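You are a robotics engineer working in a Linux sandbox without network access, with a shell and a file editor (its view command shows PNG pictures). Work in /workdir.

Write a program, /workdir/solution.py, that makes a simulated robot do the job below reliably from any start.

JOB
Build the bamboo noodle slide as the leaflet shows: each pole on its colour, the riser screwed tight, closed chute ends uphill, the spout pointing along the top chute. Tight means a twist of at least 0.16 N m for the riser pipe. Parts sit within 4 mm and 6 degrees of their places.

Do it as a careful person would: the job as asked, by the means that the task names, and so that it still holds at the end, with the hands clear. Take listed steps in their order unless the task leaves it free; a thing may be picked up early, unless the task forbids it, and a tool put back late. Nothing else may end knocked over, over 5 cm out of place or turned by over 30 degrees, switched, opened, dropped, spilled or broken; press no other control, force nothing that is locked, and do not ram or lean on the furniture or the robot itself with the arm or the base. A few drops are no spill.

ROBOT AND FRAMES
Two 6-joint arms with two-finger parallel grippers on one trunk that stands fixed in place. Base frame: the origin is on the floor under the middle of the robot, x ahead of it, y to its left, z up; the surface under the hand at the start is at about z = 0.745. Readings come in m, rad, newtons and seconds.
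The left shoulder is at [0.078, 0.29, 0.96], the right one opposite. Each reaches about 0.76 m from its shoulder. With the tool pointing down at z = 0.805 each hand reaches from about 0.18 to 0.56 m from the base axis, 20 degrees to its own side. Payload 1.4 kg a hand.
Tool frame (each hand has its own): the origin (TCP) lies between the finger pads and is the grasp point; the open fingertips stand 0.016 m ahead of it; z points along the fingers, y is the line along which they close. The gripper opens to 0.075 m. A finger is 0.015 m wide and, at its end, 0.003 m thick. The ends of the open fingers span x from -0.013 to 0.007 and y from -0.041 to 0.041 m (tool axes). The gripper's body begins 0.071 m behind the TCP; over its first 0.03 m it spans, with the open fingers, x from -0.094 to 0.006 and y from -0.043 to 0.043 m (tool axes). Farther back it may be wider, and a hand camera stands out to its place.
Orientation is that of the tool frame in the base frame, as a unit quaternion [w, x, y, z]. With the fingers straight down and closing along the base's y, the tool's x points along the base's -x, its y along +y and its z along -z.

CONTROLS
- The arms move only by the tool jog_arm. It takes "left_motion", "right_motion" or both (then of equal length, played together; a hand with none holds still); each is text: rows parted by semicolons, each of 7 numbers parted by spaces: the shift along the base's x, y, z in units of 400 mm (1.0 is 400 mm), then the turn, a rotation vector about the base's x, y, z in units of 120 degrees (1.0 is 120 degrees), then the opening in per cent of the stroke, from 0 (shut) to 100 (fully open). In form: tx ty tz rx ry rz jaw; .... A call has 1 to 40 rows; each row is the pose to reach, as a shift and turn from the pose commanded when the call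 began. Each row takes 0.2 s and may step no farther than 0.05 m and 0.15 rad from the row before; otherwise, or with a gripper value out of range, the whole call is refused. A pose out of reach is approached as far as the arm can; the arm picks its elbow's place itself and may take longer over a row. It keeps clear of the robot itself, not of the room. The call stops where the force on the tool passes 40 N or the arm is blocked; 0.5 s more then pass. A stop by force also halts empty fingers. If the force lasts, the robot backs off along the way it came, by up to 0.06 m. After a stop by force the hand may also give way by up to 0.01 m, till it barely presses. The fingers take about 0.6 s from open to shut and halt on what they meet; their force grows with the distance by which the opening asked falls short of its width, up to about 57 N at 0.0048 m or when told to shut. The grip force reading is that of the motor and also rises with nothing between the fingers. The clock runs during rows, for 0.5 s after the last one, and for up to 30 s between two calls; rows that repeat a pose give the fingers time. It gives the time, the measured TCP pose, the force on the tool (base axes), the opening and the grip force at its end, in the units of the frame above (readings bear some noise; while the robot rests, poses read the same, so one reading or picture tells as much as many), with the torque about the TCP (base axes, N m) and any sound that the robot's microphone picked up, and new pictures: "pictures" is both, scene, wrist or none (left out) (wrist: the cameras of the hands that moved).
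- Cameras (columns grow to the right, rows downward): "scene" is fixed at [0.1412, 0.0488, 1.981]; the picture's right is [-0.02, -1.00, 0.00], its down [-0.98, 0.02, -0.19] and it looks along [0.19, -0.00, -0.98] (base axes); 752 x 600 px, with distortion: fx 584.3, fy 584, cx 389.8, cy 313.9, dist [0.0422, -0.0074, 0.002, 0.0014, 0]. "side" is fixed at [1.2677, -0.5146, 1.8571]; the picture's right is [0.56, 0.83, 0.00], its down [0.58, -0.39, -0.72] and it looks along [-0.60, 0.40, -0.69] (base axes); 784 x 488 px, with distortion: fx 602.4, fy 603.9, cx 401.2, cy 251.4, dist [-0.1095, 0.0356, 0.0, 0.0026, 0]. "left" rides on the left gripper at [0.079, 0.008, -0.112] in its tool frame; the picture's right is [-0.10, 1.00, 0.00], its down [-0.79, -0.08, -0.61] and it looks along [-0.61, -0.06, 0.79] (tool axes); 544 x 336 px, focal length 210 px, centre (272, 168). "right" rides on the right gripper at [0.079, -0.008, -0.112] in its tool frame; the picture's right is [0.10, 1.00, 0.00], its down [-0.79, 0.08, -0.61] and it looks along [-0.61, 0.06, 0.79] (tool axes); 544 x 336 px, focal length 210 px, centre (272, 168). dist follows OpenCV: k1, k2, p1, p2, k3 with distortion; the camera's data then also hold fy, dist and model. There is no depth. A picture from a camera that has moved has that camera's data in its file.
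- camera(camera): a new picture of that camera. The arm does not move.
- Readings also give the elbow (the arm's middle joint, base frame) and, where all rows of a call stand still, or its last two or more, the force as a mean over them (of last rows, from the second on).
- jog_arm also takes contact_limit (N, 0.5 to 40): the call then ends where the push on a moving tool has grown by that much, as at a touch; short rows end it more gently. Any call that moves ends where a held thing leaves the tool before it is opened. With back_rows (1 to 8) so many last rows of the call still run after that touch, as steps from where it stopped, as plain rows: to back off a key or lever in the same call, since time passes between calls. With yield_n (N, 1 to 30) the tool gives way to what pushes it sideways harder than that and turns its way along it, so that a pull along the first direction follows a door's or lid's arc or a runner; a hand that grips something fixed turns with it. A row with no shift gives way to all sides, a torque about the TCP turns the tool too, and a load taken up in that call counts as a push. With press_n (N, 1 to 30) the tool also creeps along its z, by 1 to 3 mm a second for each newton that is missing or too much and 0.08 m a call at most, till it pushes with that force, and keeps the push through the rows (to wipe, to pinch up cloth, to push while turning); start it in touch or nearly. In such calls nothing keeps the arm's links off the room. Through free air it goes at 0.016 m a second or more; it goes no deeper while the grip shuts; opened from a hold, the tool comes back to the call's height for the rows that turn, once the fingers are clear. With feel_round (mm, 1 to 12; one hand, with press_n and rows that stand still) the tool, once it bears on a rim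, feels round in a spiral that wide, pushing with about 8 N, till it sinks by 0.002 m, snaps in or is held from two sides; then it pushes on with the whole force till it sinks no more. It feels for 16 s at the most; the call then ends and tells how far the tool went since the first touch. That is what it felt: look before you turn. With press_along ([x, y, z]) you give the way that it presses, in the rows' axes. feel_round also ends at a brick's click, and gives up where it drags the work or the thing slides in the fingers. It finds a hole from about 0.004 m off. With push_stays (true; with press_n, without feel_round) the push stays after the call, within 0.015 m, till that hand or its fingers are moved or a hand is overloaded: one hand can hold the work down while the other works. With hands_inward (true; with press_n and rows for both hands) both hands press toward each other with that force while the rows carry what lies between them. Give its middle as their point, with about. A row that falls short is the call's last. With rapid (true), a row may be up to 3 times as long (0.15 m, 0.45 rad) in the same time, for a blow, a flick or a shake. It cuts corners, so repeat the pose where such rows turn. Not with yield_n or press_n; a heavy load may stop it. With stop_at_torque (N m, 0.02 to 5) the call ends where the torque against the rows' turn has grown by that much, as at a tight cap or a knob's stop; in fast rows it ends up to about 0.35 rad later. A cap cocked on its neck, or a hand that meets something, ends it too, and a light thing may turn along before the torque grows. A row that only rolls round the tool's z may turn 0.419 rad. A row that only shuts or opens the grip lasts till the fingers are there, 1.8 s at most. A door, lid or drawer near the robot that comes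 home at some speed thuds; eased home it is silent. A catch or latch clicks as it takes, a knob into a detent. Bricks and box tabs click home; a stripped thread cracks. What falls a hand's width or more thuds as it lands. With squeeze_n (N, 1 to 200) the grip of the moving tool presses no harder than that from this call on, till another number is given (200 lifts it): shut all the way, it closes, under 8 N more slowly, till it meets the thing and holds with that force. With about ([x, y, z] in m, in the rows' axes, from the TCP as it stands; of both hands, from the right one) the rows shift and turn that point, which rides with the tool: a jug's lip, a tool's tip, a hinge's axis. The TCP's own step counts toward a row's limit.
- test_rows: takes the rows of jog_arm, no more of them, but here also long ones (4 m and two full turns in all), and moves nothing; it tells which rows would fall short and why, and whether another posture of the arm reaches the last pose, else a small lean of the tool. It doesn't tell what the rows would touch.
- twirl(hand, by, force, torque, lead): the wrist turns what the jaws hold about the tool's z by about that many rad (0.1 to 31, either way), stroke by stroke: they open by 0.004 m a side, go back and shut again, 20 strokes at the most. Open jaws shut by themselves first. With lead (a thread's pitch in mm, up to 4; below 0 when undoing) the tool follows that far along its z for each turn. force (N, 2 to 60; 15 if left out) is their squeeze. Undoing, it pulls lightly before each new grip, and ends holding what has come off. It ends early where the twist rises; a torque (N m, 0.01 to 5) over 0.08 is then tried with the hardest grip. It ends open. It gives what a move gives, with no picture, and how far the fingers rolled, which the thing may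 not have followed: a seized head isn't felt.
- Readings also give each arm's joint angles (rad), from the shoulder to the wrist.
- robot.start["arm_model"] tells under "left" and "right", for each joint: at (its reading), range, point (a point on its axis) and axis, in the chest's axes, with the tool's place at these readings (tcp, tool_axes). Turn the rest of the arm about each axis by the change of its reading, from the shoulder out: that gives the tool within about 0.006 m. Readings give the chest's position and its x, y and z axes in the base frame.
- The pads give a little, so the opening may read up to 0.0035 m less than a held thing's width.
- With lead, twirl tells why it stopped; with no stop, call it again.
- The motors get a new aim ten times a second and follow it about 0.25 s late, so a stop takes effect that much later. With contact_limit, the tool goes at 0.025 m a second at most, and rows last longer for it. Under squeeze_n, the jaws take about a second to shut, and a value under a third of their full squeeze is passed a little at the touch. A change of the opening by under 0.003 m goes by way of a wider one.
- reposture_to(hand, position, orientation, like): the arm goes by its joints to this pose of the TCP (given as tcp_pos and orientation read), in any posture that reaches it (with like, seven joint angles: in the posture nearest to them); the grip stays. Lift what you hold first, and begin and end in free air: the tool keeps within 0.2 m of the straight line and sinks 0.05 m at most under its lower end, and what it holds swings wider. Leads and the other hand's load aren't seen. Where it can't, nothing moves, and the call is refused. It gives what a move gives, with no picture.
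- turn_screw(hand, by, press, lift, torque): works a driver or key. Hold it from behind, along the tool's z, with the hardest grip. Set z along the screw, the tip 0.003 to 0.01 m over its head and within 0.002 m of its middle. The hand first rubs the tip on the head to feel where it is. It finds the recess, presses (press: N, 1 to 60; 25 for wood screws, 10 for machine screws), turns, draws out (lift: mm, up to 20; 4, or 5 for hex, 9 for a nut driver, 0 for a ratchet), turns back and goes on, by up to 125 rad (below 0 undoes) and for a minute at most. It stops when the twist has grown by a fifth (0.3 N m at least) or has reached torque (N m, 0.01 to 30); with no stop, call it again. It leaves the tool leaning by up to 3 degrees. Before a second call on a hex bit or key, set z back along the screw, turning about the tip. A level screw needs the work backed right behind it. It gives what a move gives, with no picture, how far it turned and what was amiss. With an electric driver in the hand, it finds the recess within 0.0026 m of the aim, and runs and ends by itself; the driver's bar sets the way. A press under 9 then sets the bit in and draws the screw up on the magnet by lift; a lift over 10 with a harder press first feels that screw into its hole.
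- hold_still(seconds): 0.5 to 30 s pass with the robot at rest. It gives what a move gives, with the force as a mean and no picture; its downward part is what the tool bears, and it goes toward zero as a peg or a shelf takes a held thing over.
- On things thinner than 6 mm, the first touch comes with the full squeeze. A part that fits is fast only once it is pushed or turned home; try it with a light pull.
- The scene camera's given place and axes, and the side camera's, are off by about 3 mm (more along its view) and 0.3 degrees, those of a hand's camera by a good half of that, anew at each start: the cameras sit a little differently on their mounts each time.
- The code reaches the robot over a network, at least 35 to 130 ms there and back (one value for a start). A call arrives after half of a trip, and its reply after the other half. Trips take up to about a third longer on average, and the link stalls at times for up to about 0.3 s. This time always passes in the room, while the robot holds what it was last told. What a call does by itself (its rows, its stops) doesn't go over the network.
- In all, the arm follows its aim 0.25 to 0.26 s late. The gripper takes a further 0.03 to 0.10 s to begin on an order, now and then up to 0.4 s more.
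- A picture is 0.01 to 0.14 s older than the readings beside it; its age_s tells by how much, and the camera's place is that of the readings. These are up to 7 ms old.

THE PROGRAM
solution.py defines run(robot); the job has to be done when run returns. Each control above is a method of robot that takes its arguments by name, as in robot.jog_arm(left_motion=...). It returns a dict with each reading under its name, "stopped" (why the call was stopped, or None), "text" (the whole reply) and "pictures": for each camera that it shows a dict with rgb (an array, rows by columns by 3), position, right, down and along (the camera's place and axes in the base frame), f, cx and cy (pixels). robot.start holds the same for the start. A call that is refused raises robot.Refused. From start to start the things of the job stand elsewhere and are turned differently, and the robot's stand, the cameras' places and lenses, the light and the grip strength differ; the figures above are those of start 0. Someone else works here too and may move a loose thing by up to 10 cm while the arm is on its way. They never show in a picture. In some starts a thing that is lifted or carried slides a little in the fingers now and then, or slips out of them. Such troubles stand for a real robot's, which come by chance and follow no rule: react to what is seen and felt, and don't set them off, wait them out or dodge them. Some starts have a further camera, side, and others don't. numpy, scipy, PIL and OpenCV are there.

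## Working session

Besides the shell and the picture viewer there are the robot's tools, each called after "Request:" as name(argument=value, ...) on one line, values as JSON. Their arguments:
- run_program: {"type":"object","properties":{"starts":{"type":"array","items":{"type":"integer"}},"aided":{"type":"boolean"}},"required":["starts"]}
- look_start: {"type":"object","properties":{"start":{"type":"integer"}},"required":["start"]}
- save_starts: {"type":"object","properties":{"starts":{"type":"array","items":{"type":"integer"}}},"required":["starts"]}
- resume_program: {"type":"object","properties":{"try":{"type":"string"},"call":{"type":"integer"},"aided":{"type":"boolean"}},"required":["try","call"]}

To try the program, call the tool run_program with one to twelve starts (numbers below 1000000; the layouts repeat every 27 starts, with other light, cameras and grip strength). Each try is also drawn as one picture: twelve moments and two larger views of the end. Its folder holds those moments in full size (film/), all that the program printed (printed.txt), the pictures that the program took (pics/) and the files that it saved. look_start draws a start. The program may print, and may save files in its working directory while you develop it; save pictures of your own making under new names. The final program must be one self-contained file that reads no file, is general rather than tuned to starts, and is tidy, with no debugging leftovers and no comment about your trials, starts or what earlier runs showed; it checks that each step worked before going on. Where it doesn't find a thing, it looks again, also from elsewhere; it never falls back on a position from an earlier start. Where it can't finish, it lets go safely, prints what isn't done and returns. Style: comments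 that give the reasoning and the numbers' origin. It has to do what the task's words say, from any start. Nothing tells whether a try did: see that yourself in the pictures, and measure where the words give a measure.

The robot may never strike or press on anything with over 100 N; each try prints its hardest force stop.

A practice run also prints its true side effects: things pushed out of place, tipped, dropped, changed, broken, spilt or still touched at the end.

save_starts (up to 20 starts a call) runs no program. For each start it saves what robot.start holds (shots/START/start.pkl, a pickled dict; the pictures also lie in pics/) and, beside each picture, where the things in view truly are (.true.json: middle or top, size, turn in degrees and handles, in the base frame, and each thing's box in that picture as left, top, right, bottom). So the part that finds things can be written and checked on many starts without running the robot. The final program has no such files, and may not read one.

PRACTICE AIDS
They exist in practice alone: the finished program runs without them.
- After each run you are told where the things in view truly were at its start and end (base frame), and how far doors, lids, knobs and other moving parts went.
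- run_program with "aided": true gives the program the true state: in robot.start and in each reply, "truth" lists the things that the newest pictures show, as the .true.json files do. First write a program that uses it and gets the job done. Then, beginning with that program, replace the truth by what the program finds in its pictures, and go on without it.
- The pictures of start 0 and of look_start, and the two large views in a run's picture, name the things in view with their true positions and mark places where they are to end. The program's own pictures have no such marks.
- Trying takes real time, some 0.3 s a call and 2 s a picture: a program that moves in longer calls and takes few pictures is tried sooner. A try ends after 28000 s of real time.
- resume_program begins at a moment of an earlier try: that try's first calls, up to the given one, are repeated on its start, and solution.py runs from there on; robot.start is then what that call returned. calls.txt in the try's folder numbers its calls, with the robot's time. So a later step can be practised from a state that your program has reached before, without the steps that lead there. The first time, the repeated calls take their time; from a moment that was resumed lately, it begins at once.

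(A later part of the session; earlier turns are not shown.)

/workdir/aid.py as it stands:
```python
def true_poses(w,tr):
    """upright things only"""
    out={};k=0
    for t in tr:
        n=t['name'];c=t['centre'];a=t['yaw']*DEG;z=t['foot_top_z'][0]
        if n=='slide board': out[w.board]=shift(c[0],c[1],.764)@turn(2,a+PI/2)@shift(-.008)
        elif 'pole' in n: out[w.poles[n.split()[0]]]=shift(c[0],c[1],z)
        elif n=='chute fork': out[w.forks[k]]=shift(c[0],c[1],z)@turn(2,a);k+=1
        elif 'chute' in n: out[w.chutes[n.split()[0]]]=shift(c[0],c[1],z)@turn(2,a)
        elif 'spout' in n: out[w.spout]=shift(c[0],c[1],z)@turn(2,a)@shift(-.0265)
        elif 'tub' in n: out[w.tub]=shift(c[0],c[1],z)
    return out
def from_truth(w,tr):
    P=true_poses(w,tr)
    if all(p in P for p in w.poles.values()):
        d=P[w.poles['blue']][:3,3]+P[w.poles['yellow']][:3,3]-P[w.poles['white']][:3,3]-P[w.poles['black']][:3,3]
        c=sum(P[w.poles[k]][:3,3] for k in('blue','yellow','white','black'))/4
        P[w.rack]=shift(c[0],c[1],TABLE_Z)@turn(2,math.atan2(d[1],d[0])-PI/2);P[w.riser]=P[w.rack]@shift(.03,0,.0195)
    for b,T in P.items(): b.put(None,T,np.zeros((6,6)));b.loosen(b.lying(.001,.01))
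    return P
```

```bash
cd /workdir && for s in 1 9; do echo == $s; grep -E "TROUBLE|relocate|follow|torque|SHOVED|PLAN|then|FINAL|hunt|missing|refit" runs/018_start$s/log.txt | cut -c1-170 | grep -vE "PLAN (fork|.* pole)|then direct" ; done
```

```text
== 1
[30 77s] missing []
[32 77s] PLAN board -0.0096 right 0.4460 [-0.08    0.0007  0.041 ] [ 0.  0. -1.]
[53 110s] SHOVED board [1185.9532 1292.    ] [0.2942 0.0876 0.764 ] -0.0223
[56 119s] PLAN spout right [ 0.228  -0.0041  0.7639] 3.14 [ 0.0007 -0.0002  0.0243] [-0.483   0.1294 -0.866 ] 0.032
[72 146s] SHOVED spout [135.4157 188.    ] [ 0.1956 -0.3437  0.7453] 0.1683
[75 151s] PLAN spout right [ 0.314  -0.0272  0.7639] 2.72 [-0.0006  0.      0.0243] [-0.2588  0.     -0.9659] 0.032
[84 173s] then [0.2427 0.0124 0.7639] 1.99
[95 195s] PLAN spout left direct 0.45 [-0.002  0.     0.024] [ 0.  0. -1.] 0.032
[118 235s] PLAN riser left direct 0.21 [-0.0034  0.      0.2478] [ 0.9659  0.     -0.2588] 0.031
[187 324s] TROUBLE the riser does not go in
[318 574s] torque 0.2666
[750 1243s] PLAN tub right direct 0.45 [-0.004  -0.063   0.0432] [ 0.2588  0.     -0.9659] 0.006
[770 1268s] SHOVED tub [426.9862 525.    ] [ 0.2453 -0.2171  0.7459] -3.1027e-06
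[774 1275s] PLAN tub right direct 0.45 [-0.004  -0.063   0.0432] [ 0.2588  0.     -0.9659] 0.006
[813 1336s] PLAN strainer left direct 0.38 [0.0001 0.0634 0.0331] [-0.2588 -0.2008 -0.9448] 0.0114
[823 1349s] refit strainer 52.2787 167.0 (0.1748, 0.5645, 0.4784) [-0.0013 -0.0009  0.0031 -0.0374  0.0657  0.0013]
[828 1362s] refit strainer 130.7036 260.0 (0.7199, 0.3602, 0.8831) [-0.0002 -0.003   0.0049 -0.1275  0.0016  0.043 ]
[852 1403s] PLAN medium chute left direct 0.40 [ 0.002 -0.     0.024] [-0.  0. -1.] 0.052
[893 1473s] PLAN short chute left [0.4805 0.3924 0.745 ] 2.09 [-0.028 -0.     0.024] [-0.  0. -1.] 0.052
[913 1498s] SHOVED short chute [213.7784 235.    ] [0.2788 0.3663 0.7444] 3.0585
[916 1502s] PLAN short chute left [0.4886 0.3836 0.745 ] 1.76 [ 0.002 -0.     0.024] [-0.  0. -1.] 0.052
[925 1516s] then [0.4551 0.3548 0.745 ] 1.59
[936 1533s] PLAN short chute left direct 0.38 [-0.0118 -0.      0.0233] [-0.2588  0.     -0.9659] 0.052
[973 1587s] PLAN long chute left direct 0.95 [-0.0008  0.      0.0243] [ 0.5   -0.    -0.866] 0.052
[994 1613s] SHOVED long chute [200.8648 225.    ] [0.3302 0.4592 0.7438] 3.1415
[997 1619s] PLAN long chute left direct 0.93 [-0.0008  0.      0.0243] [ 0.5   -0.    -0.866] 0.052
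[1035 1679s] PLAN long chute right direct 0.24 [ 0.0042 -0.      0.0223] [-0.5    0.    -0.866] 0.052
[1076 1736s] PLAN spout left direct 1.66 [-0.0018 -0.0011  0.0239] [ 0.6124  0.3536 -0.7071] 0.032
[1113 1790s] FINAL riser [-0.2 -0.4  0.8] [-0.1 -0.  -0. ]
[1113 1790s] FINAL yellow pole [0.1 0.1 0.4] [-0.  -0.1 -0. ]
[1113 1790s] FINAL black pole [ 0.   0.5 -0.1] [-0.1  0.2  0. ]
[1113 1790s] FINAL blue pole [ 0.1 -0.1  0.2] [-0.1 -0.1 -0. ]
[1113 1790s] FINAL white pole [0.2 0.4 0.2] [-0.  0.  0.]
[1113 1790s] FINAL red pole [-0.1 -0.2  0.8] [-0.   0.3  0. ]
[1113 1790s] FINAL fork [ 0.   0.6 -0. ] [-0.2 -0.1 -0.7]
[1113 1790s] FINAL fork [-0.1  0.2  0.2] [ 0.2 -0.1 -0.2]
[1113 1790s] FINAL fork [0.2 0.3 0.1] [-0.1 -0.  -0.5]
[1113 1790s] FINAL fork [-0.  -0.5  0.2] [-0.   0.2  0.1]
[1113 1790s] FINAL fork [ 0.5 -0.4 -0.1] [-0.2  0.2 -0.1]
[1113 1790s] FINAL tub [0.3 1.6 0.5] [ 0.1 -0.1  0. ]
[1113 1790s] FINAL strainer [-0.2 -0.7 -0.7] [-0.1  0.3  0. ]
[1113 1790s] FINAL medium chute [-1.4 -1.4  0.7] [0.2 0.4 0. ]
[1113 1790s] FINAL short chute [1.  0.8 0.5] [-0.   0.1 -0.3]
[1113 1790s] FINAL long chute [-0.4  1.1 -0.2] [-0.1  0.2 -0.3]
[1113 1790s] FINAL spout [-0.2  0.9 -0.4] [ 0.9  1.7 -0.4]
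== 9
[30 66s] missing []
[32 66s] PLAN board -0.0099 right 0.4286 [-0.08    0.0007  0.041 ] [ 0.  0. -1.]
[57 103s] SHOVED board [1057.0194 1202.    ] [0.2953 0.0911 0.764 ] -0.0221
[61 114s] PLAN spout right [0.3092 0.0826 0.764 ] 2.49 [-0.0006  0.0003  0.0243] [-0.2241  0.1294 -0.9659] 0.032
[70 136s] then [ 0.2955 -0.0188  0.7641] 2.29
[78 152s] refit spout 56.8567 127.0 (0.3036, 0.4513, 0.6632) [ 0.003   0.0002 -0.0078  0.0416 -0.0401 -0.2134]
[82 160s] PLAN riser left direct 0.21 [-0.0034  0.      0.2478] [ 0.9659  0.     -0.2588] 0.031
[207 436s] torque 0.2816
[593 1043s] PLAN tub right direct 0.50 [-0.004  -0.063   0.0432] [ 0.2588  0.     -0.9659] 0.006
[620 1075s] SHOVED tub [451.0223 534.    ] [ 0.2509 -0.2118  0.7453] -6.3243e-06
[624 1081s] PLAN tub right direct 0.50 [-0.004  -0.063   0.0432] [ 0.2588  0.     -0.9659] 0.006
[634 1097s] refit tub 199.9932 534.0 (0.1011, 0.4897, 0.3705) [-0.0006 -0.0016 -0.0043 -0.0441  0.0601  0.0002]
[638 1106s] refit tub 251.9101 584.0 (0.1971, 0.5523, 0.4373) [ 0.0008 -0.0002 -0.0066 -0.0535  0.048  -0.0383]
[642 1115s] refit tub 265.8587 661.0 (0.1438, 0.5334, 0.3701) [ 0.0034  0.0012 -0.0078  0.0011  0.0237  0.0165]
[653 1125s] refit tub 156.9987 645.0 (0.4357, 0.5245, 0.6493) [-0.0035  0.0022 -0.0138  0.0561  0.0283  0.0082]
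[687 1166s] PLAN strainer left direct 0.29 [0.0001 0.0634 0.0331] [-0.2588 -0.2008 -0.9448] 0.0114
[696 1179s] refit strainer 54.9056 164.0 (0.1448, 0.5590, 0.4362) [-0.0013 -0.0015  0.0043 -0.0578  0.0437 -0.0001]
[701 1190s] refit strainer 118.5340 234.0 (0.6573, 0.3656, 0.8702) [ 0.0009 -0.0031  0.0067 -0.1501 -0.0449 -0.0078]
[725 1234s] PLAN medium chute left direct 0.39 [ 0.002 -0.     0.024] [-0.  0. -1.] 0.052
[742 1254s] SHOVED medium chute [229.3441 263.    ] [0.315  0.4591 0.744 ] -3.1299
[745 1258s] PLAN medium chute left direct 0.36 [ 0.002 -0.     0.024] [-0.  0. -1.] 0.052
[784 1321s] PLAN short chute left direct 0.39 [-0.0118 -0.      0.0233] [-0.2588  0.     -0.9659] 0.052
[822 1382s] PLAN long chute left [0.4658 0.4419 0.745 ] 2.02 [ 0.002 -0.     0.024] [-0.  0. -1.] 0.052
[831 1395s] then [0.4928 0.3972 0.745 ] 2.00
[843 1412s] PLAN long chute left direct 0.81 [-0.0042  0.      0.0223] [ 0.5    0.    -0.866] 0.052
[884 1476s] TROUBLE no hand can bring the spout to its place
[886 1476s] TROUBLE no hand can bring the spout to its place
[888 1476s] TROUBLE no hand can bring the spout to its place
[890 1476s] TROUBLE no hand can bring the spout to its place
[892 1476s] TROUBLE no hand can bring the spout to its place
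[894 1476s] TROUBLE no hand can bring the spout to its place
[896 1476s] TROUBLE no hand can bring the spout to its place
[898 1476s] TROUBLE no hand can bring the spout to its place
[900 1476s] TROUBLE no hand can bring the spout to its place
[902 1476s] TROUBLE no hand can bring the spout to its place
[902 1476s] FINAL riser [ 0.1 -0.2  0.4] [-0.  0.  0.]
[902 1476s] FINAL yellow pole [0.  0.2 0.4] [ 0.  -0.1  0. ]
[902 1476s] FINAL black pole [-0.4  0.1 -0. ] [-0.2 -0.  -0. ]
[902 1476s] FINAL blue pole [ 0.4 -0.3  0.3] [-0.2 -0.2 -0. ]
[902 1476s] FINAL white pole [0.2 0.4 0.2] [ 0.   0.2 -0. ]
[902 1476s] FINAL red pole [0.  0.6 0.6] [ 0.1  0.1 -0. ]
[902 1476s] FINAL fork [-0.   0.7  0.2] [-0.   0.1 -0.7]
[902 1476s] FINAL fork [ 0.  -0.   0.1] [-0.2 -0.1  0.8]
[902 1476s] FINAL fork [-0.  -0.4  0.1] [-0.2 -0.2 -0.5]
[902 1476s] FINAL fork [-0.2  0.2  0.3] [ 0.2  0.2 -0.4]
[902 1476s] FINAL fork [ 0.6 -0.3  0.1] [0.  0.2 0.1]
[902 1476s] FINAL tub [-0.2  1.6  0.3] [-0.1 -0.1 -0. ]
[902 1476s] FINAL strainer [ 0.6  0.7 -0.9] [ 0.   0.1 -0. ]
[902 1476s] FINAL medium chute [ 0.1 -0.2  0.3] [0.2 0.6 0.4]
[902 1476s] FINAL short chute [0.3 0.5 0.6] [-1.1  0.   0.2]
[902 1476s] FINAL long chute [-0.   0.9  0.3] [0.8 0.2 0.2]
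```

```bash
cd /workdir && cat m/65_find.py
```

```text
# ----------------------------------------------------------------------------------------- finding

BENCH_AREA = (0.16, -0.68), (0.82, 0.76)


def around(point):
    """The part of the bench that a thing may have got to; a bystander moves it by 10 cm at most."""
    return np.maximum(point[:2] - 0.14, BENCH_AREA[0]), np.minimum(point[:2] + 0.14, BENCH_AREA[1])


class Clue:
    """What a picture shows that the known things do not explain."""

    def __init__(self, world, view, but):
        self.view, self.step = view, 2
        self.scenery = world.scenery(but)
        self.depth, paint, _ = (a.astype(np.float32) for a in world.rays(view, self.scenery).image(self.step))
        self.tint = view.tint(view.rgb[::self.step, ::self.step])
        known = paint > ROBOT
        self.explained = np.maximum(likeness(self.tint, paint.astype(int)) * known, 0.25).astype(np.float32)
        # Paper is nearly as grey as the bench; its print tells it apart.
        light = self.tint[..., 2]
        busy = cv2.blur(np.minimum(np.abs(light - cv2.blur(light, (3, 3))) / 0.06, 1), (7, 7))
        other = cv2.dilate(((paint > BENCH) | (light > 0.9)).astype(np.uint8), np.ones((5, 5)))
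        self.gains = {MATERIAL["paper"]: np.where(other, np.float32(-0.2), busy - 0.3)}

    def gain(self, paint):
        if paint not in self.gains:
            self.gains[paint] = cv2.GaussianBlur(likeness(self.tint, paint) - self.explained, (3, 3), 0.6)
        return self.gains[paint]

    def hint(self, paints, points):
        """The best gain of these materials at or next to the points."""
        if paints not in self.gains:
            self.gains[paints] = cv2.dilate(np.max([self.gain(m) for m in paints], 0), np.ones((3, 3)))
        P = apply(inv(self.view.T), points)
        return sample(self.gains[paints], self.view.pixels(P) / self.step) * self.view.shows(P)

    def cover(self, shape, poses, count):
        """For each pose: how much better the picture is explained with the shape there, and how much
        of it is in sight. Both count as 1 for a shape that is fully seen and large enough."""
        points, normals, paint, area = shape.scatter(count)
        T = inv(self.view.T) @ poses
        P = apply(T, points)
        facing = -((normals @ np.swapaxes(T[:, :3, :3], 1, 2)) * P).sum(-1)
        pixels = np.maximum(facing, 0) * area * self.view.f[0] ** 2 / np.maximum(P[..., 2], 0.05) ** 3
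        uv = self.view.pixels(P) / self.step
        weight = pixels / (pixels.sum(1, keepdims=True) + 200)
        weight *= self.view.shows(P) & (sample(self.depth, np.round(uv)) > P[..., 2] - 0.012)
        gain = np.zeros(weight.shape)
        for m in set(paint):
            gain[:, paint == m] = sample(self.gain(m), uv[:, paint == m])
        return (weight * gain).sum(1), weight.sum(1)


def fit(world, shape, clues, T, covariance):
    """Moves a shape onto the edges of the pictures: its pose and the counts of Trace.confirmed."""
    taken, counts = np.zeros(6), np.zeros(2)
    for width, reach in ((1, None), (0.4, None), (0, 4), (0, 2.5)):
        at = T @ twist(taken)
        traces = [Trace(world.rays(c.view, [(shape, at)] + c.scenery), 0, shape, at) for c in clues]
        traces = [t for t in traces if t.count >= 8]
        if not traces:
            break
        jacobians = [adjoint(inv(t.view.T) @ at) for t in traces]
        if reach is None:
            # Many poses are tried at first, so that a nearer but wrong edge does not catch the fit.
            steps = np.random.default_rng(0).multivariate_normal(0 * taken, width ** 2 * covariance, 800, method="eigh")
            votes = np.zeros(len(steps))
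            for trace, J in zip(traces, jacobians):
                moves = (steps @ (trace.J[:, :6] @ J).T).astype(np.float32)
                trace.scan(np.clip(2.5 * moves.std() + 1, 2, 25))
                k = slice(None, None, trace.count // 120 + 1)
                miss = (trace.offset[k] - moves[:, k, None]) / (1 + trace.reach / 12)
                votes += (trace.score[k] / (1 + miss ** 2)).max(-1).mean(-1) * trace.count ** 0.5
            T = at @ twist(steps[votes.argmax()])
            continue
        for trace in traces:
            trace.floor[3:6, 3:6] += np.eye(3) * (0.5 / trace.view.f[0]) ** 2
        taken, _, ys = align(traces, jacobians, covariance, taken, reach)
        counts = np.sum([t.confirmed(y) for t, y in zip(traces, ys)], 0)
    return T @ twist(taken), counts


Find = namedtuple("Find", "T merit cover edges")


def search(world, body, views, rests=None, area=BENCH_AREA, yaws=None):
    """The pose within the area that explains the pictures best, or None if none is convincing.

    Colours pick a few places out of a grid of all places and turns; edges then decide."""
    kind, clues = body.kind, [Clue(world, view, [body]) for view in views]
    shape = Shape(*(moved(b.on_root(), piece) for b in world.things if b.root() is body for piece in b.kind.pieces))
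    others = [s for b in world.known([body]) for s in placed(b.kind.solids, b.pose())]
    step = np.clip(shape.radius / 5, 0.007, 0.018)
    places = np.c_[tuple(grid(*(np.arange(a, b, step) for a, b in zip(*area))))]
    paints = tuple(m for m in set(shape.paint) if shape.areas[shape.paint == m].sum() > 0.2 * shape.areas.sum())
    ring, guesses = wreath(1.4 * shape.radius, TABLE_Z, 0, 12)[:, :3], []

    def surround(clue, x):
        """The same colour all round a place tells of something larger, such as a wooden table."""
        return np.maximum(clue.hint(paints, np.c_[x[:, :2], 0 * x[:, 0]][:, None] + ring), 0).mean(1)

    for rest in rests or kind.rests[:1]:
        middle = apply(rest, shape.middle)
        period = 2 * PI if abs(rest[2, 2]) < 0.5 else kind.period
        swing = min(1.3 * step / shape.radius, 0.3) if period else 0.0

        def poses(x):
            return (shift(x[:, 0], x[:, 1], level_under(world, x[:, :2], [body])) @ turn(2, x[:, 2])
                    @ shift(-middle[0], -middle[1]) @ rest)

        def score(x, count):
            covers = [np.hstack([c.cover(shape, poses(part), count) for part in np.array_split(x, len(x) // 3000 + 1)]) for c in clues]
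            return sum(gain - sight * surround(c, x) for c, (gain, sight) in zip(clues, covers))

        # Only places where some picture has the right colour are worth turning the shape at.
        spots = np.c_[places, level_under(world, places, [body]) + middle[2]]
        hint = sum(c.hint(paints, spots) - surround(c, places) for c in clues)
        k = np.argsort(-hint)[:1500]
        i, yaw = grid(k[hint[k] > 0.1], np.arange(*(yaws or (0, period - 1e-6)), swing) if period else [0.0])
        if not len(i):
            continue
        x = np.c_[places[i], yaw]
        x = x[np.argsort(-score(x, 60))[:800]]
        x = x[unlike(x, 2 * step, 2 * swing)[:24]]
        for size in (0.6, 0.3):
            moves = np.unique(np.c_[tuple(grid(*[(-1, 0, 1)] * 3))] * [step, step, swing] * size, axis=0)
            tried = x[:, None] + moves
            scores = score(tried.reshape(-1, 3), 160).reshape(len(x), -1)
            x = tried[np.arange(len(x)), scores.argmax(1)]
        for k in np.argsort(-scores.max(1))[unlike(x[np.argsort(-scores.max(1))], 2 * step, 2 * swing)]:
            T = poses(x[k:k + 1])[0]
            if kind.balls is None or gaps(others, apply(T, kind.balls[:, :3]), kind.balls[:, 3]).min() > -0.014:
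                guesses.append((scores[k].max(), T, swing))
    guesses.sort(key=lambda guess: -guess[0])

    def fitted(T, swing):
        A = adjoint(inv(T) @ shift(*apply(T, shape.middle)))
        return judge(world, shape, clues, T, A @ spread([0.7 * step] * 2, 0.0003, 0.003, 0.003, 0.7 * swing) @ A.T), swing

    finds = []
    for k, (value, T, swing) in enumerate(guesses[:16]):
        convinced = any(find.edges > 0.65 for find, _ in finds)
        if value < 0.03 or (convinced and (k >= 6 or value < 0.5 * guesses[0][0])):
            break
        finds.append(fitted(T, swing))
    if not finds:
        return None
    best, swing = max(finds, key=lambda find: find[0].merit)
    for _ in range(2 if best.edges < 0.8 else 0):
        best = max(best, fitted(best.T, swing)[0], key=lambda find: find.merit)
    return best if best.cover > 0.08 and best.edges > 0.45 else None


def judge(world, shape, clues, T, covariance):
    T, (hits, count) = fit(world, shape, clues, T, covariance)
    gain, sight = np.sum([c.cover(shape, T[None], 300) for c in clues], 0)[:, 0]
    edges = hits / (count + 6)
    return Find(T, max(gain, 0) ** 0.5 * edges ** 2, gain / (sight + 0.15), edges)


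def refit(world, body, views, slack):
    """The best pose within the covariance "slack" of the believed one."""
    shape, clues = body.kind.shape, [Clue(world, view, [body]) for view in views]
    poses = body.pose() @ twist(np.random.default_rng(0).multivariate_normal(np.zeros(6), slack, 500, method="eigh"))
    poses = poses[np.argsort(-sum(clue.cover(shape, poses, 200)[0] for clue in clues))[:5]]
    best = max((judge(world, shape, clues, T, slack / 9) for T in [body.pose(), *poses]), key=lambda find: find.merit)
    return max(best, judge(world, shape, clues, best.T, slack / 25), key=lambda find: find.merit)


def unlike(x, distance, angle):
    """Indices of the rows (x, y, turn) that are not close to an earlier one."""
    close = (norm(x[:, None, :2] - x[:, :2]) < distance) & (np.abs(wrap(x[:, None, 2] - x[:, 2])) <= angle)
    return np.flatnonzero(~np.tril(close, -1).any(1))


def find(world, body, views, **how):
    """Searches for a thing that is not yet known and takes it into the world."""
    found = search(world, body, views, **how) if body.T is None else None
    if found:
        body.put(None, found.T, np.zeros((6, 6)))
        body.loosen(body.lying(0.005, 0.02 + 0.001 / body.kind.shape.radius))
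        body.ends_seen = 0.0
    return bool(found)


def find_all(world, views):
    """Looks for all that is not yet known, large things first, since they explain most."""
    for body in [world.rack, world.tub, world.strainer] + [world.chutes[s] for s in ("long", "medium", "short")] + [world.spout]:
        find(world, body, views)
    for fork in world.forks:
        if fork.T is None and not find(world, fork, views):
            break
    # The leaflet stands behind the board and faces the robot.
    x, y = world.board.T[:2, 3]
    find(world, world.leaflet, views, area=((x + 0.17, y - 0.35), (x + 0.55, y + 0.35)), yaws=(-0.4, 0.4))


def orient(world, chute, view):
    """Turns a chute end for end if the picture says so. The wall at its closed end is browner than
    the cane, by 0.08 or more in log(red / green); half of that parts the two cases."""
    others, cane, wall = world.scenery([chute]), MATERIAL["cane"], MATERIAL["wicker"]
    (_, this, owner), (_, other, _) = (world.rays(view, [(chute.kind.shape, chute.pose() @ turn(2, yaw))] + others).image(1)
                                       for yaw in (0, PI))
    red, this, other = view.tint(view.rgb[owner == 0])[:, 0], this[owner == 0], other[owner == 0]
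    plain = red[(this == cane) & (other == cane)]
    for sign, end in ((1, red[(this == wall) & (other == cane)]), (-1, red[(this == cane) & (other == wall)])):
        if len(plain) > 50 and len(end):
            chute.ends_seen += sign * np.clip((end.mean() - np.median(plain)) / 0.04 - 1, -1, 1) * min(len(end) / 40, 1)
    if chute.ends_seen < 0:
        chute.put(chute.parent, chute.pose() @ turn(2, PI), np.zeros((6, 6)))
        chute.loosen(chute.lying(0.003, 0.015))
        chute.ends_seen *= -1
```

```bash
cd /workdir && sed -n '/^\[61 /,/^\[90 /p' runs/018_start9/log.txt | cut -c1-200 | head -30; cat ov.py; cat m/30_belief.py | sed -n '1,110p'
```

```text
[61 114s] inspect []
[61 114s] MARK cycle
[61 114s] PLAN spout right [0.3092 0.0826 0.764 ] 2.49 [-0.0006  0.0003  0.0243] [-0.2241  0.1294 -0.9659] 0.032
[63 128s] pregrasp spout [ 75.1559 117.    ] [ 0.0003 -0.0002  0.     -0.0002  0.0012 -0.017 ]
[67 132s] at [-0.0003 -0.      0.0004  0.     -0.0006 -0.0006] [0.5 0.9 1.3]
[68 134s] shut 0.0302 0.032 [-1.04  0.67  2.21]
[70 136s] load spout [ 0.002   0.0001 -0.0013  0.0227  0.0435  0.0077] [57.2464 71.    ] 0.0302
[70 136s] then [ 0.2955 -0.0188  0.7641] 2.29
[72 144s] load spout [ 0.0022  0.0001 -0.0014  0.0226  0.0438  0.008 ] [53.216 73.   ] 0.0302
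[78 152s] refit spout 56.8567 127.0 (0.3036, 0.4513, 0.6632) [ 0.003   0.0002 -0.0078  0.0416 -0.0401 -0.2134]
[78 152s] RESULT spout station [ 3.1923  0.3342 -7.8229] [  2.537   -1.6881 -12.1122] [ 79.2999 114.    ] True
[82 160s] inspect ['spout 29/71']
[82 160s] MARK cycle
[82 160s] PLAN riser left direct 0.21 [-0.0034  0.      0.2478] [ 0.9659  0.     -0.2588] 0.031
[84 173s] pregrasp riser [135.7234 155.    ] [-0.0003 -0.      0.0001 -0.0018  0.0008 -0.0002]
[88 179s] at [ 0.0003  0.     -0.0007 -0.0027  0.001   0.0011] [-1.9  2.6 -0.7]
[89 180s] shut 0.0304 0.031 [-1.85  2.15  0.28]
[91 183s] load riser [-0.0006 -0.0001  0.      0.0021 -0.0046 -0.0078] [ 99.8538 125.    ] 0.0304
[91 183s] then direct -0.00
[95 190s] load riser [-0.0004 -0.0001 -0.0004  0.0022 -0.0035 -0.0081] [129.0293 166.    ] 0.0304
[96 192s] watch 14 [0.0011] 0.0021
[99 200s] load riser [ 0.0003 -0.0001 -0.0004  0.0026 -0.0239 -0.0099] [165.5559 209.    ] 0.0304
[103 203s]  step [ 0.0012 -1.0478 17.7843]
[104 204s]  step [-0.5064 -0.5659 15.0198]
[104 204s] hover [0.1545 0.09  ] [0.4978 0.7985 0.4641]
[105 206s]  first [ 2.1011 -0.7834  6.1432] [-1.6 -0.2  1. ]
[110 212s] RESULT riser site [-0.0345 -0.6042  6.6637] [ 0.1271 -0.1762  0.0002] [135.3761 162.    ] True
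[114 225s] inspect ['spout 30/71']
[114 225s] MARK cycle
[114 225s] sweep left 0.1737 59.9999 [ 70. -75.]
"""python3 ov.py run cols scale call... : overlays after the looks (call numbers, or a-b ranges; suffix :cam filter)"""
exec(open('dev.py').read())
run,cols,sc=sys.argv[1],int(sys.argv[2]),float(sys.argv[3]);L=[e for e in trace(run) if e[0]=='look'];ims=[]
for a in sys.argv[4:]:
    a,_,cam=a.partition(':');a,_,b=a.partition('-');b=b or a
    for e in L:
        if int(a)<=e[1]<=int(b) and (not cam or e[2] in cam.replace('w','left right')):
            w=world_of(run,e[4]);v=view_of(w,run,e);im=overlay(w,v,sc,'%d %s'%e[1:3])
            if e[2] in('left','right'): im=im[::-1,::-1].copy();cv2.putText(im,'%d %s'%e[1:3],(4,14),0,.5,(0,255,255),1)
            ims.append(im)
sheet(ims,cols)
# ------------------------------------------------------------------------------------------ belief

class Belief:
    """The joint covariance of all small errors; each node keeps its own best values."""

    def __init__(self):
        self.P = np.zeros((0, 0))
        self.nodes = []

    def enrol(self, node, covariance):
        n, k = len(self.P), len(covariance)
        self.P = np.pad(self.P, (0, k))
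        self.P[n:, n:] = covariance
        self.nodes.append(node)
        return slice(n, n + k)

    def correct(self, step):
        for node in self.nodes:
            node.correct(step[node.index])



class Body:
    """A thing or a camera, with its pose T in its parent's frame (None: the base frame)."""

    def __init__(self, belief, name, kind=None):
        self.belief, self.name, self.kind = belief, name, kind
        self.index = belief.enrol(self, np.zeros((6, 6)))
        self.parent, self.T = None, None       # T is None as long as the thing is not found
        self.site = None                       # the site that it was put into
        self.ends_seen = 0.0                   # for a chute: the evidence for which end is the closed one

    def put(self, parent, T, covariance):
        """Starts afresh from this pose in the base frame; the covariance is in the body's frame."""
        self.parent, self.T = parent, T if parent is None else inv(parent.pose()) @ T
        P = self.belief.P
        P[self.index, :] = P[:, self.index] = 0
        P[self.index, self.index] = covariance

    def loosen(self, covariance):
        self.belief.P[self.index, self.index] += covariance

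    def correct(self, step):
        if self.T is not None and step.any():
            self.T = self.T @ twist(step * [1, 1, 1, 1, 1, self.kind is None or self.kind.period > 0])

    def pose(self):
        return self.T if self.parent is None else self.parent.pose() @ self.T

    def root(self):
        """The lowest of the things that it is stacked on."""
        return self.parent.root() if isinstance(self.parent, Body) and self.T is not None else self

    def on_root(self):
        return np.eye(4) if self.root() is self else self.parent.on_root() @ self.T

    def jacobian(self):
        """How the state moves the body, as a twist about the base frame's origin."""
        J = np.zeros((6, len(self.belief.P))) if self.parent is None else self.parent.jacobian()
        J[:, self.index] += adjoint(self.pose())
        return J

    def own(self, covariance, frame):
        """A covariance about the given frame, expressed in the body's own."""
        A = adjoint(inv(self.pose()) @ frame)
        return A @ covariance @ A.T

    def lying(self, slide, swing):
        """Covariance of a thing that rests on a level surface."""
        middle = shift(*apply(self.pose(), self.kind.shape.middle))
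        return self.own(spread(slide, slide, 0.0003, 0.004, 0.004, swing), middle)

    def wobble(self):
        """Covariance of what a touch does to it: a part rocks in its seat, the board slides."""
        return spread(0.0005, 0.0005, 0.0001, 0.008, 0.008, 0.0) if self.parent else self.lying(0.0005, 0.002)


# --------------------------------------------------------------------------------------------- arm

# The chain of robot.start["arm_model"]: each joint's axis and its place on the link before.
AXES = (2, 1, 1, 1, 0, 2)
LINKS = [shift(), shift(0.02), shift(z=0.264), shift(-0.06, 0, 0.245), shift(z=0.074), shift()]
TOOL = shift(0.044, 0, 0.1663)
LOWEST = np.array([-2.58, -1.5359, 0.0349, -1.5359, -1.5359, -2.0595])
HIGHEST = np.array([2.58, 2.0595, 3.0543, 1.5359, 1.5359, 2.0595])
STIFFNESS = np.array([80, 80, 80, 10, 10, 10])          # N m per rad: the torque read over the lag

# A finger is a slim pyramid with its flat front at x = 0.007: z, x of its back edge, thickness.
FINGER = np.array([(-0.066, -0.09, 0.024), (-0.056, -0.065, 0.025), (-0.04, -0.043, 0.0187),
                   (-0.022, -0.031, 0.0109), (-0.004, -0.02, 0.0052), (0.008, -0.0107, 0.0036),
                   (0.0141, -0.0045, 0.0021)])

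# The rest of the arm as rods (link, from, to, radius); link 6 is the tool.
RODS = [(2, (0, -0.015, 0), (0, 0.015, 0), 0.05), (2, (-0.06, 0, 0.02), (-0.06, 0, 0.24), 0.04),
        (3, (0, 0, 0), (0, 0, 0.04), 0.044), (3, (-0.07, 0, 0.074), (0, 0, 0.074), 0.038),
        (6, (-0.044, 0, -0.16), (-0.044, 0, -0.1), 0.034), (6, (-0.01, 0, -0.115), (0.07, 0, -0.118), 0.009),
        (6, (0.083, 0, -0.118), (0.088, 0, -0.122), 0.02)]
UPPER_ARM = (1, (0, 0, -0.06), (0, 0, 0.264), 0.048)


def finger_shape(side):
    rings = [[(0.007, 0, z), (0.007, side * t, z), (back, side * 0.002, z), (back, 0, z)][::side]
             for z, back, t in FINGER]
    return Shape(loft(rings, ["robot"] * len(FINGER), ["robot"] * 2))


def finger_balls():
    """Balls of the finger on the +y side when the jaws are shut."""
    balls = []
    for z in (0.0135, 0.007, 0.0, -0.009, -0.019, -0.031, -0.044, -0.058):
```

```bash
cd /workdir && cat dev.py | head -40; python3 ov.py 018_start9 2 1.3 72 78 82:scene
```

```text
import glob,pickle,json,time,sys
for f in sorted(glob.glob('/workdir/m/[1-8]*.py')): exec(compile(open(f).read(),f,'exec'))
exec(open('/workdir/rec.py').read());exec(open('/workdir/aid.py').read())
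def loadstart(s): return pickle.load(open(f'/workdir/shots/{s}/start.pkl','rb'))
def truth(s):
    T={}
    for f in glob.glob(f'/workdir/shots/{s}/pics/*.true.json'):
        for t in json.load(open(f))['things']: T[(t['name'],tuple(t['centre']))]=t
    return list(T.values())
def sheet(ims,cols,out='/workdir/v/m.png'):
    h=max(i.shape[0] for i in ims);w=max(i.shape[1] for i in ims);W=np.zeros((h*((len(ims)+cols-1)//cols),w*cols,3),np.uint8)
    for k,i in enumerate(ims): W[k//cols*h:k//cols*h+i.shape[0],k%cols*w:k%cols*w+i.shape[1]]=i
    cv2.imwrite(out,W)

import functools
@functools.cache
def trace(run):
    f=open(rundir(run)+'/trace.pkl','rb');out=[]
    while True:
        try: out.append(pickle.load(f))
        except Exception: return out
def rundir(run): return sorted(glob.glob('/workdir/runs/'+run+'*'))[0]
_P={}
def pic(run,n,cam):
    if (run,cam) not in _P:
        calls=[e[1] for e in trace(run) if e[0]=='call' and e[2]=='camera' and e[3]['camera']==cam]
        fs=sorted(glob.glob('%s/pics/*_%s.png'%(rundir(run),cam)),key=lambda f:int(f.split('/')[-1].split('_')[0]))
        _P[run,cam]=dict(zip(calls,fs[len(fs)-len(calls):]))
    p=_P[run,cam][max(k for k in _P[run,cam] if k<=n)][:-4];d=json.load(open(p+'.json'));d['rgb']=cv2.imread(p+'.png')[:,:,::-1];return d
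def world_of(run,s):
    st=loadstart(int(rundir(run).split('start')[-1].split('_')[0])%27)
    P,out,_=pickle.loads(zlib.decompress(s))
    if not any(d['name']=='side' for d in out): del st['pictures']['side']
    w=World(st);restore(w,s);return w
def view_of(w,run,e):
    v=View(pic(run,e[1],e[2]),w.cameras[e[2]]);v.robot=w.robot_shapes(v.camera);return v
def layout(s):
    w=World(loadstart(s));restore(w,pickle.load(open('/workdir/worlds.pkl','rb'))[s]);w.surveying=False;B=w.board.T
    if w.leaflet.T is None or s==14: w.leaflet.put(None,shift(B[0,3]+.29,B[1,3],TABLE_Z),np.zeros((6,6)))
    if w.strainer.T is None: w.strainer.put(None,shift(B[0,3]+.24,B[1,3]+.3,TABLE_Z),np.zeros((6,6)))
```

View /workdir/v/m.png

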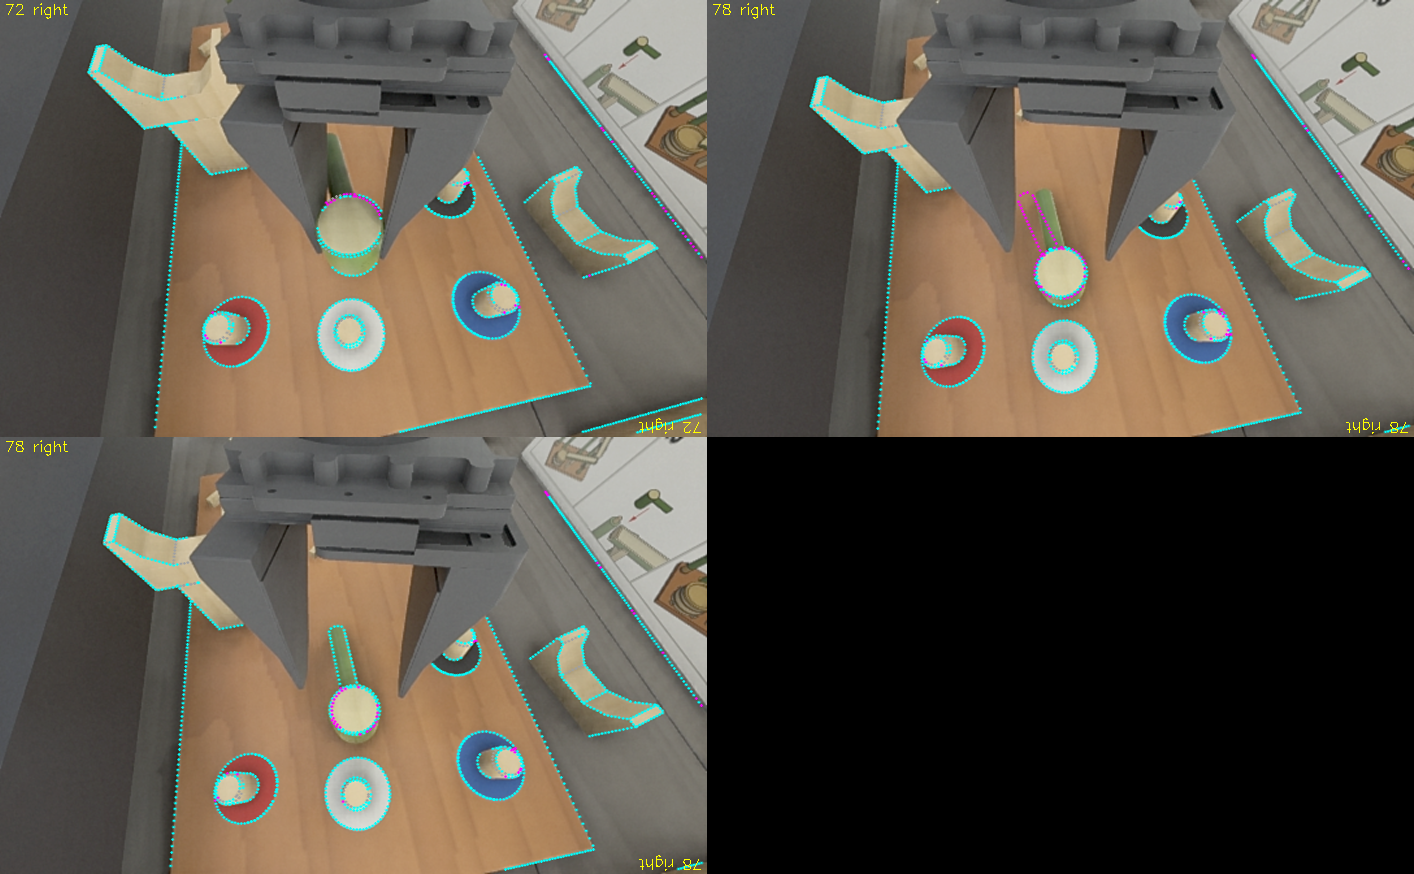

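```bash
cd /workdir && sed -n '/^\[118 /,/^\[215 /p' runs/018_start1/log.txt | cut -c1-130 | grep -vE "step|MARK|inspect" | head -40; echo; grep -B6 -A8 "TROUBLE" runs/018_start13/log.txt | cut -c1-170
```

```text
[118 235s] PLAN riser left direct 0.21 [-0.0034  0.      0.2478] [ 0.9659  0.     -0.2588] 0.031
[120 248s] pregrasp riser [136.9151 155.    ] [-0.001  -0.0004  0.0001 -0.0044  0.0038  0.    ]
[126 256s] at [ 0.0041 -0.0007  0.0013  0.0018  0.0058  0.0029] [ 1.5  0.1 -0.8]
[127 257s] shut 0.0305 0.031 [-1.85  1.76 -0.42]
[129 260s] load riser [-0.0054  0.     -0.0015 -0.0003 -0.0112  0.0013] [ 99.2867 124.    ] 0.0305
[129 260s] then direct -0.00
[133 267s] load riser [-0.0043  0.0001 -0.0022 -0.0002 -0.0318  0.0007] [111.5533 185.    ] 0.0304
[134 269s] watch 14 [0.001] 0.0018
[138 278s] load riser [-0.0047  0.0002 -0.0016  0.0002 -0.0421 -0.0007] [153.3877 247.    ] 0.0304
[145 283s] hover [-0.9302 -0.1462] [0.7286 0.8966 0.6564]
[146 285s]  first [19.6648  0.2727 18.1176] [0.1 0.3 4.6]
[149 287s] load riser [-0.0049  0.0002 -0.0014  0.0008 -0.0062 -0.0026] [147.7258 239.    ] 0.0304
[156 293s] hover [-0.087   0.1446] [0.8051 0.9378 0.7226]
[157 295s]  first [ 7.1407 -1.4693 11.7516] [-3.3  0.7  3.3]
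[160 297s] load riser [-0.0049  0.0002 -0.0014  0.0016 -0.0424 -0.0062] [147.8335 234.    ] 0.0304
[165 301s] hover [-0.1231 -0.1667] [0.9165 0.9116 0.7314]
[166 303s]  first [12.866  -0.4508 13.4075] [-1.4 -0.1  0.7]
[169 305s] load riser [-0.0038  0.0003 -0.0017  0.0023  0.0065 -0.0076] [158.2567 247.    ] 0.0304
[176 311s] hover [-0.1075  0.0478] [0.7595 0.9338 0.6501]
[177 313s]  first [ 4.8957 -0.7101 10.9357] [-3.2  0.1  3.5]
[180 315s] load riser [-0.0027  0.0004 -0.0017  0.0033 -0.0452 -0.0127] [156.6777 229.    ] 0.0304
[185 319s] hover [-0.0447  0.0885] [0.7728 0.8927 0.6447]
[186 322s]  first [ 7.6693 -1.8407 10.6345] [-4.7  1.3  3.8]
[187 324s] TROUBLE the riser does not go in
[187 324s] then direct -0.00
[191 325s] load riser [-0.0025  0.0004 -0.0017  0.0035 -0.0619 -0.0137] [111.74 177.  ] 0.0304
[192 327s] watch 14 [0.0009] 0.0016
[195 330s] load riser [-0.0005  0.0004 -0.0007  0.005  -0.0867 -0.0193] [237.6044 300.    ] 0.0304
[202 336s] hover [-0.2232 -0.0773] [0.5894 0.7654 0.5599]
[203 338s]  first [13.9717 -1.8214 13.4878] [-0.4  1.3  2.9]
[206 340s] load riser [-0.0004  0.0004  0.0002  0.0045 -0.0386 -0.0162] [237.7949 319.    ] 0.0304
[211 344s] hover [-0.2073  0.0497] [0.6481 0.7835 0.6094]
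[212 346s]  first [11.9345 -1.5649 13.1042] [-1.3  0.9  1.4]
[215 348s] load riser [ 0.0011  0.0004  0.0004  0.0031 -0.0091 -0.0104] [249.6058 310.    ] 0.0304

[29 63s] missing []
[29 63s] MARK surveyed
[31 63s] inspect []
[31 63s] MARK cycle
[31 63s] PLAN board -0.0001 left 0.3763 [-0.08    0.0007  0.041 ] [ 0.  0. -1.]
[31 63s] TROUBLE the left arm finds no free way
[33 63s] inspect []
[33 63s] MARK cycle
[33 63s] PLAN board -0.0003 right 0.4676 [-0.08    0.0007  0.041 ] [ 0.  0. -1.]
[36 86s] pregrasp board [451.3694 483.    ] [ 0.0001 -0.0001 -0.     -0.0006 -0.0005  0.0007]
[40 91s] at [-0.0003  0.0006  0.     -0.001  -0.0038 -0.0009] [-0.4  1.1  0.4]
[42 94s]  shove 0.0 0.0018 [ 1.8339 -0.7863 -0.2749] [-0.4189  0.2275 -0.1825] [-4.4 -4.3  0.6]
[43 95s]  shove 1.5 0.0028 [ 2.8193 -1.0171 -0.5016] [-0.77   0.503 -0.303] [-5.7 -6.   0. ]
[44 96s]  shove 3.0 0.0037 [ 3.7774 -1.2174 -0.3549] [-0.8222  0.5    -0.3142] [-5.9 -3.5  0.4]
```

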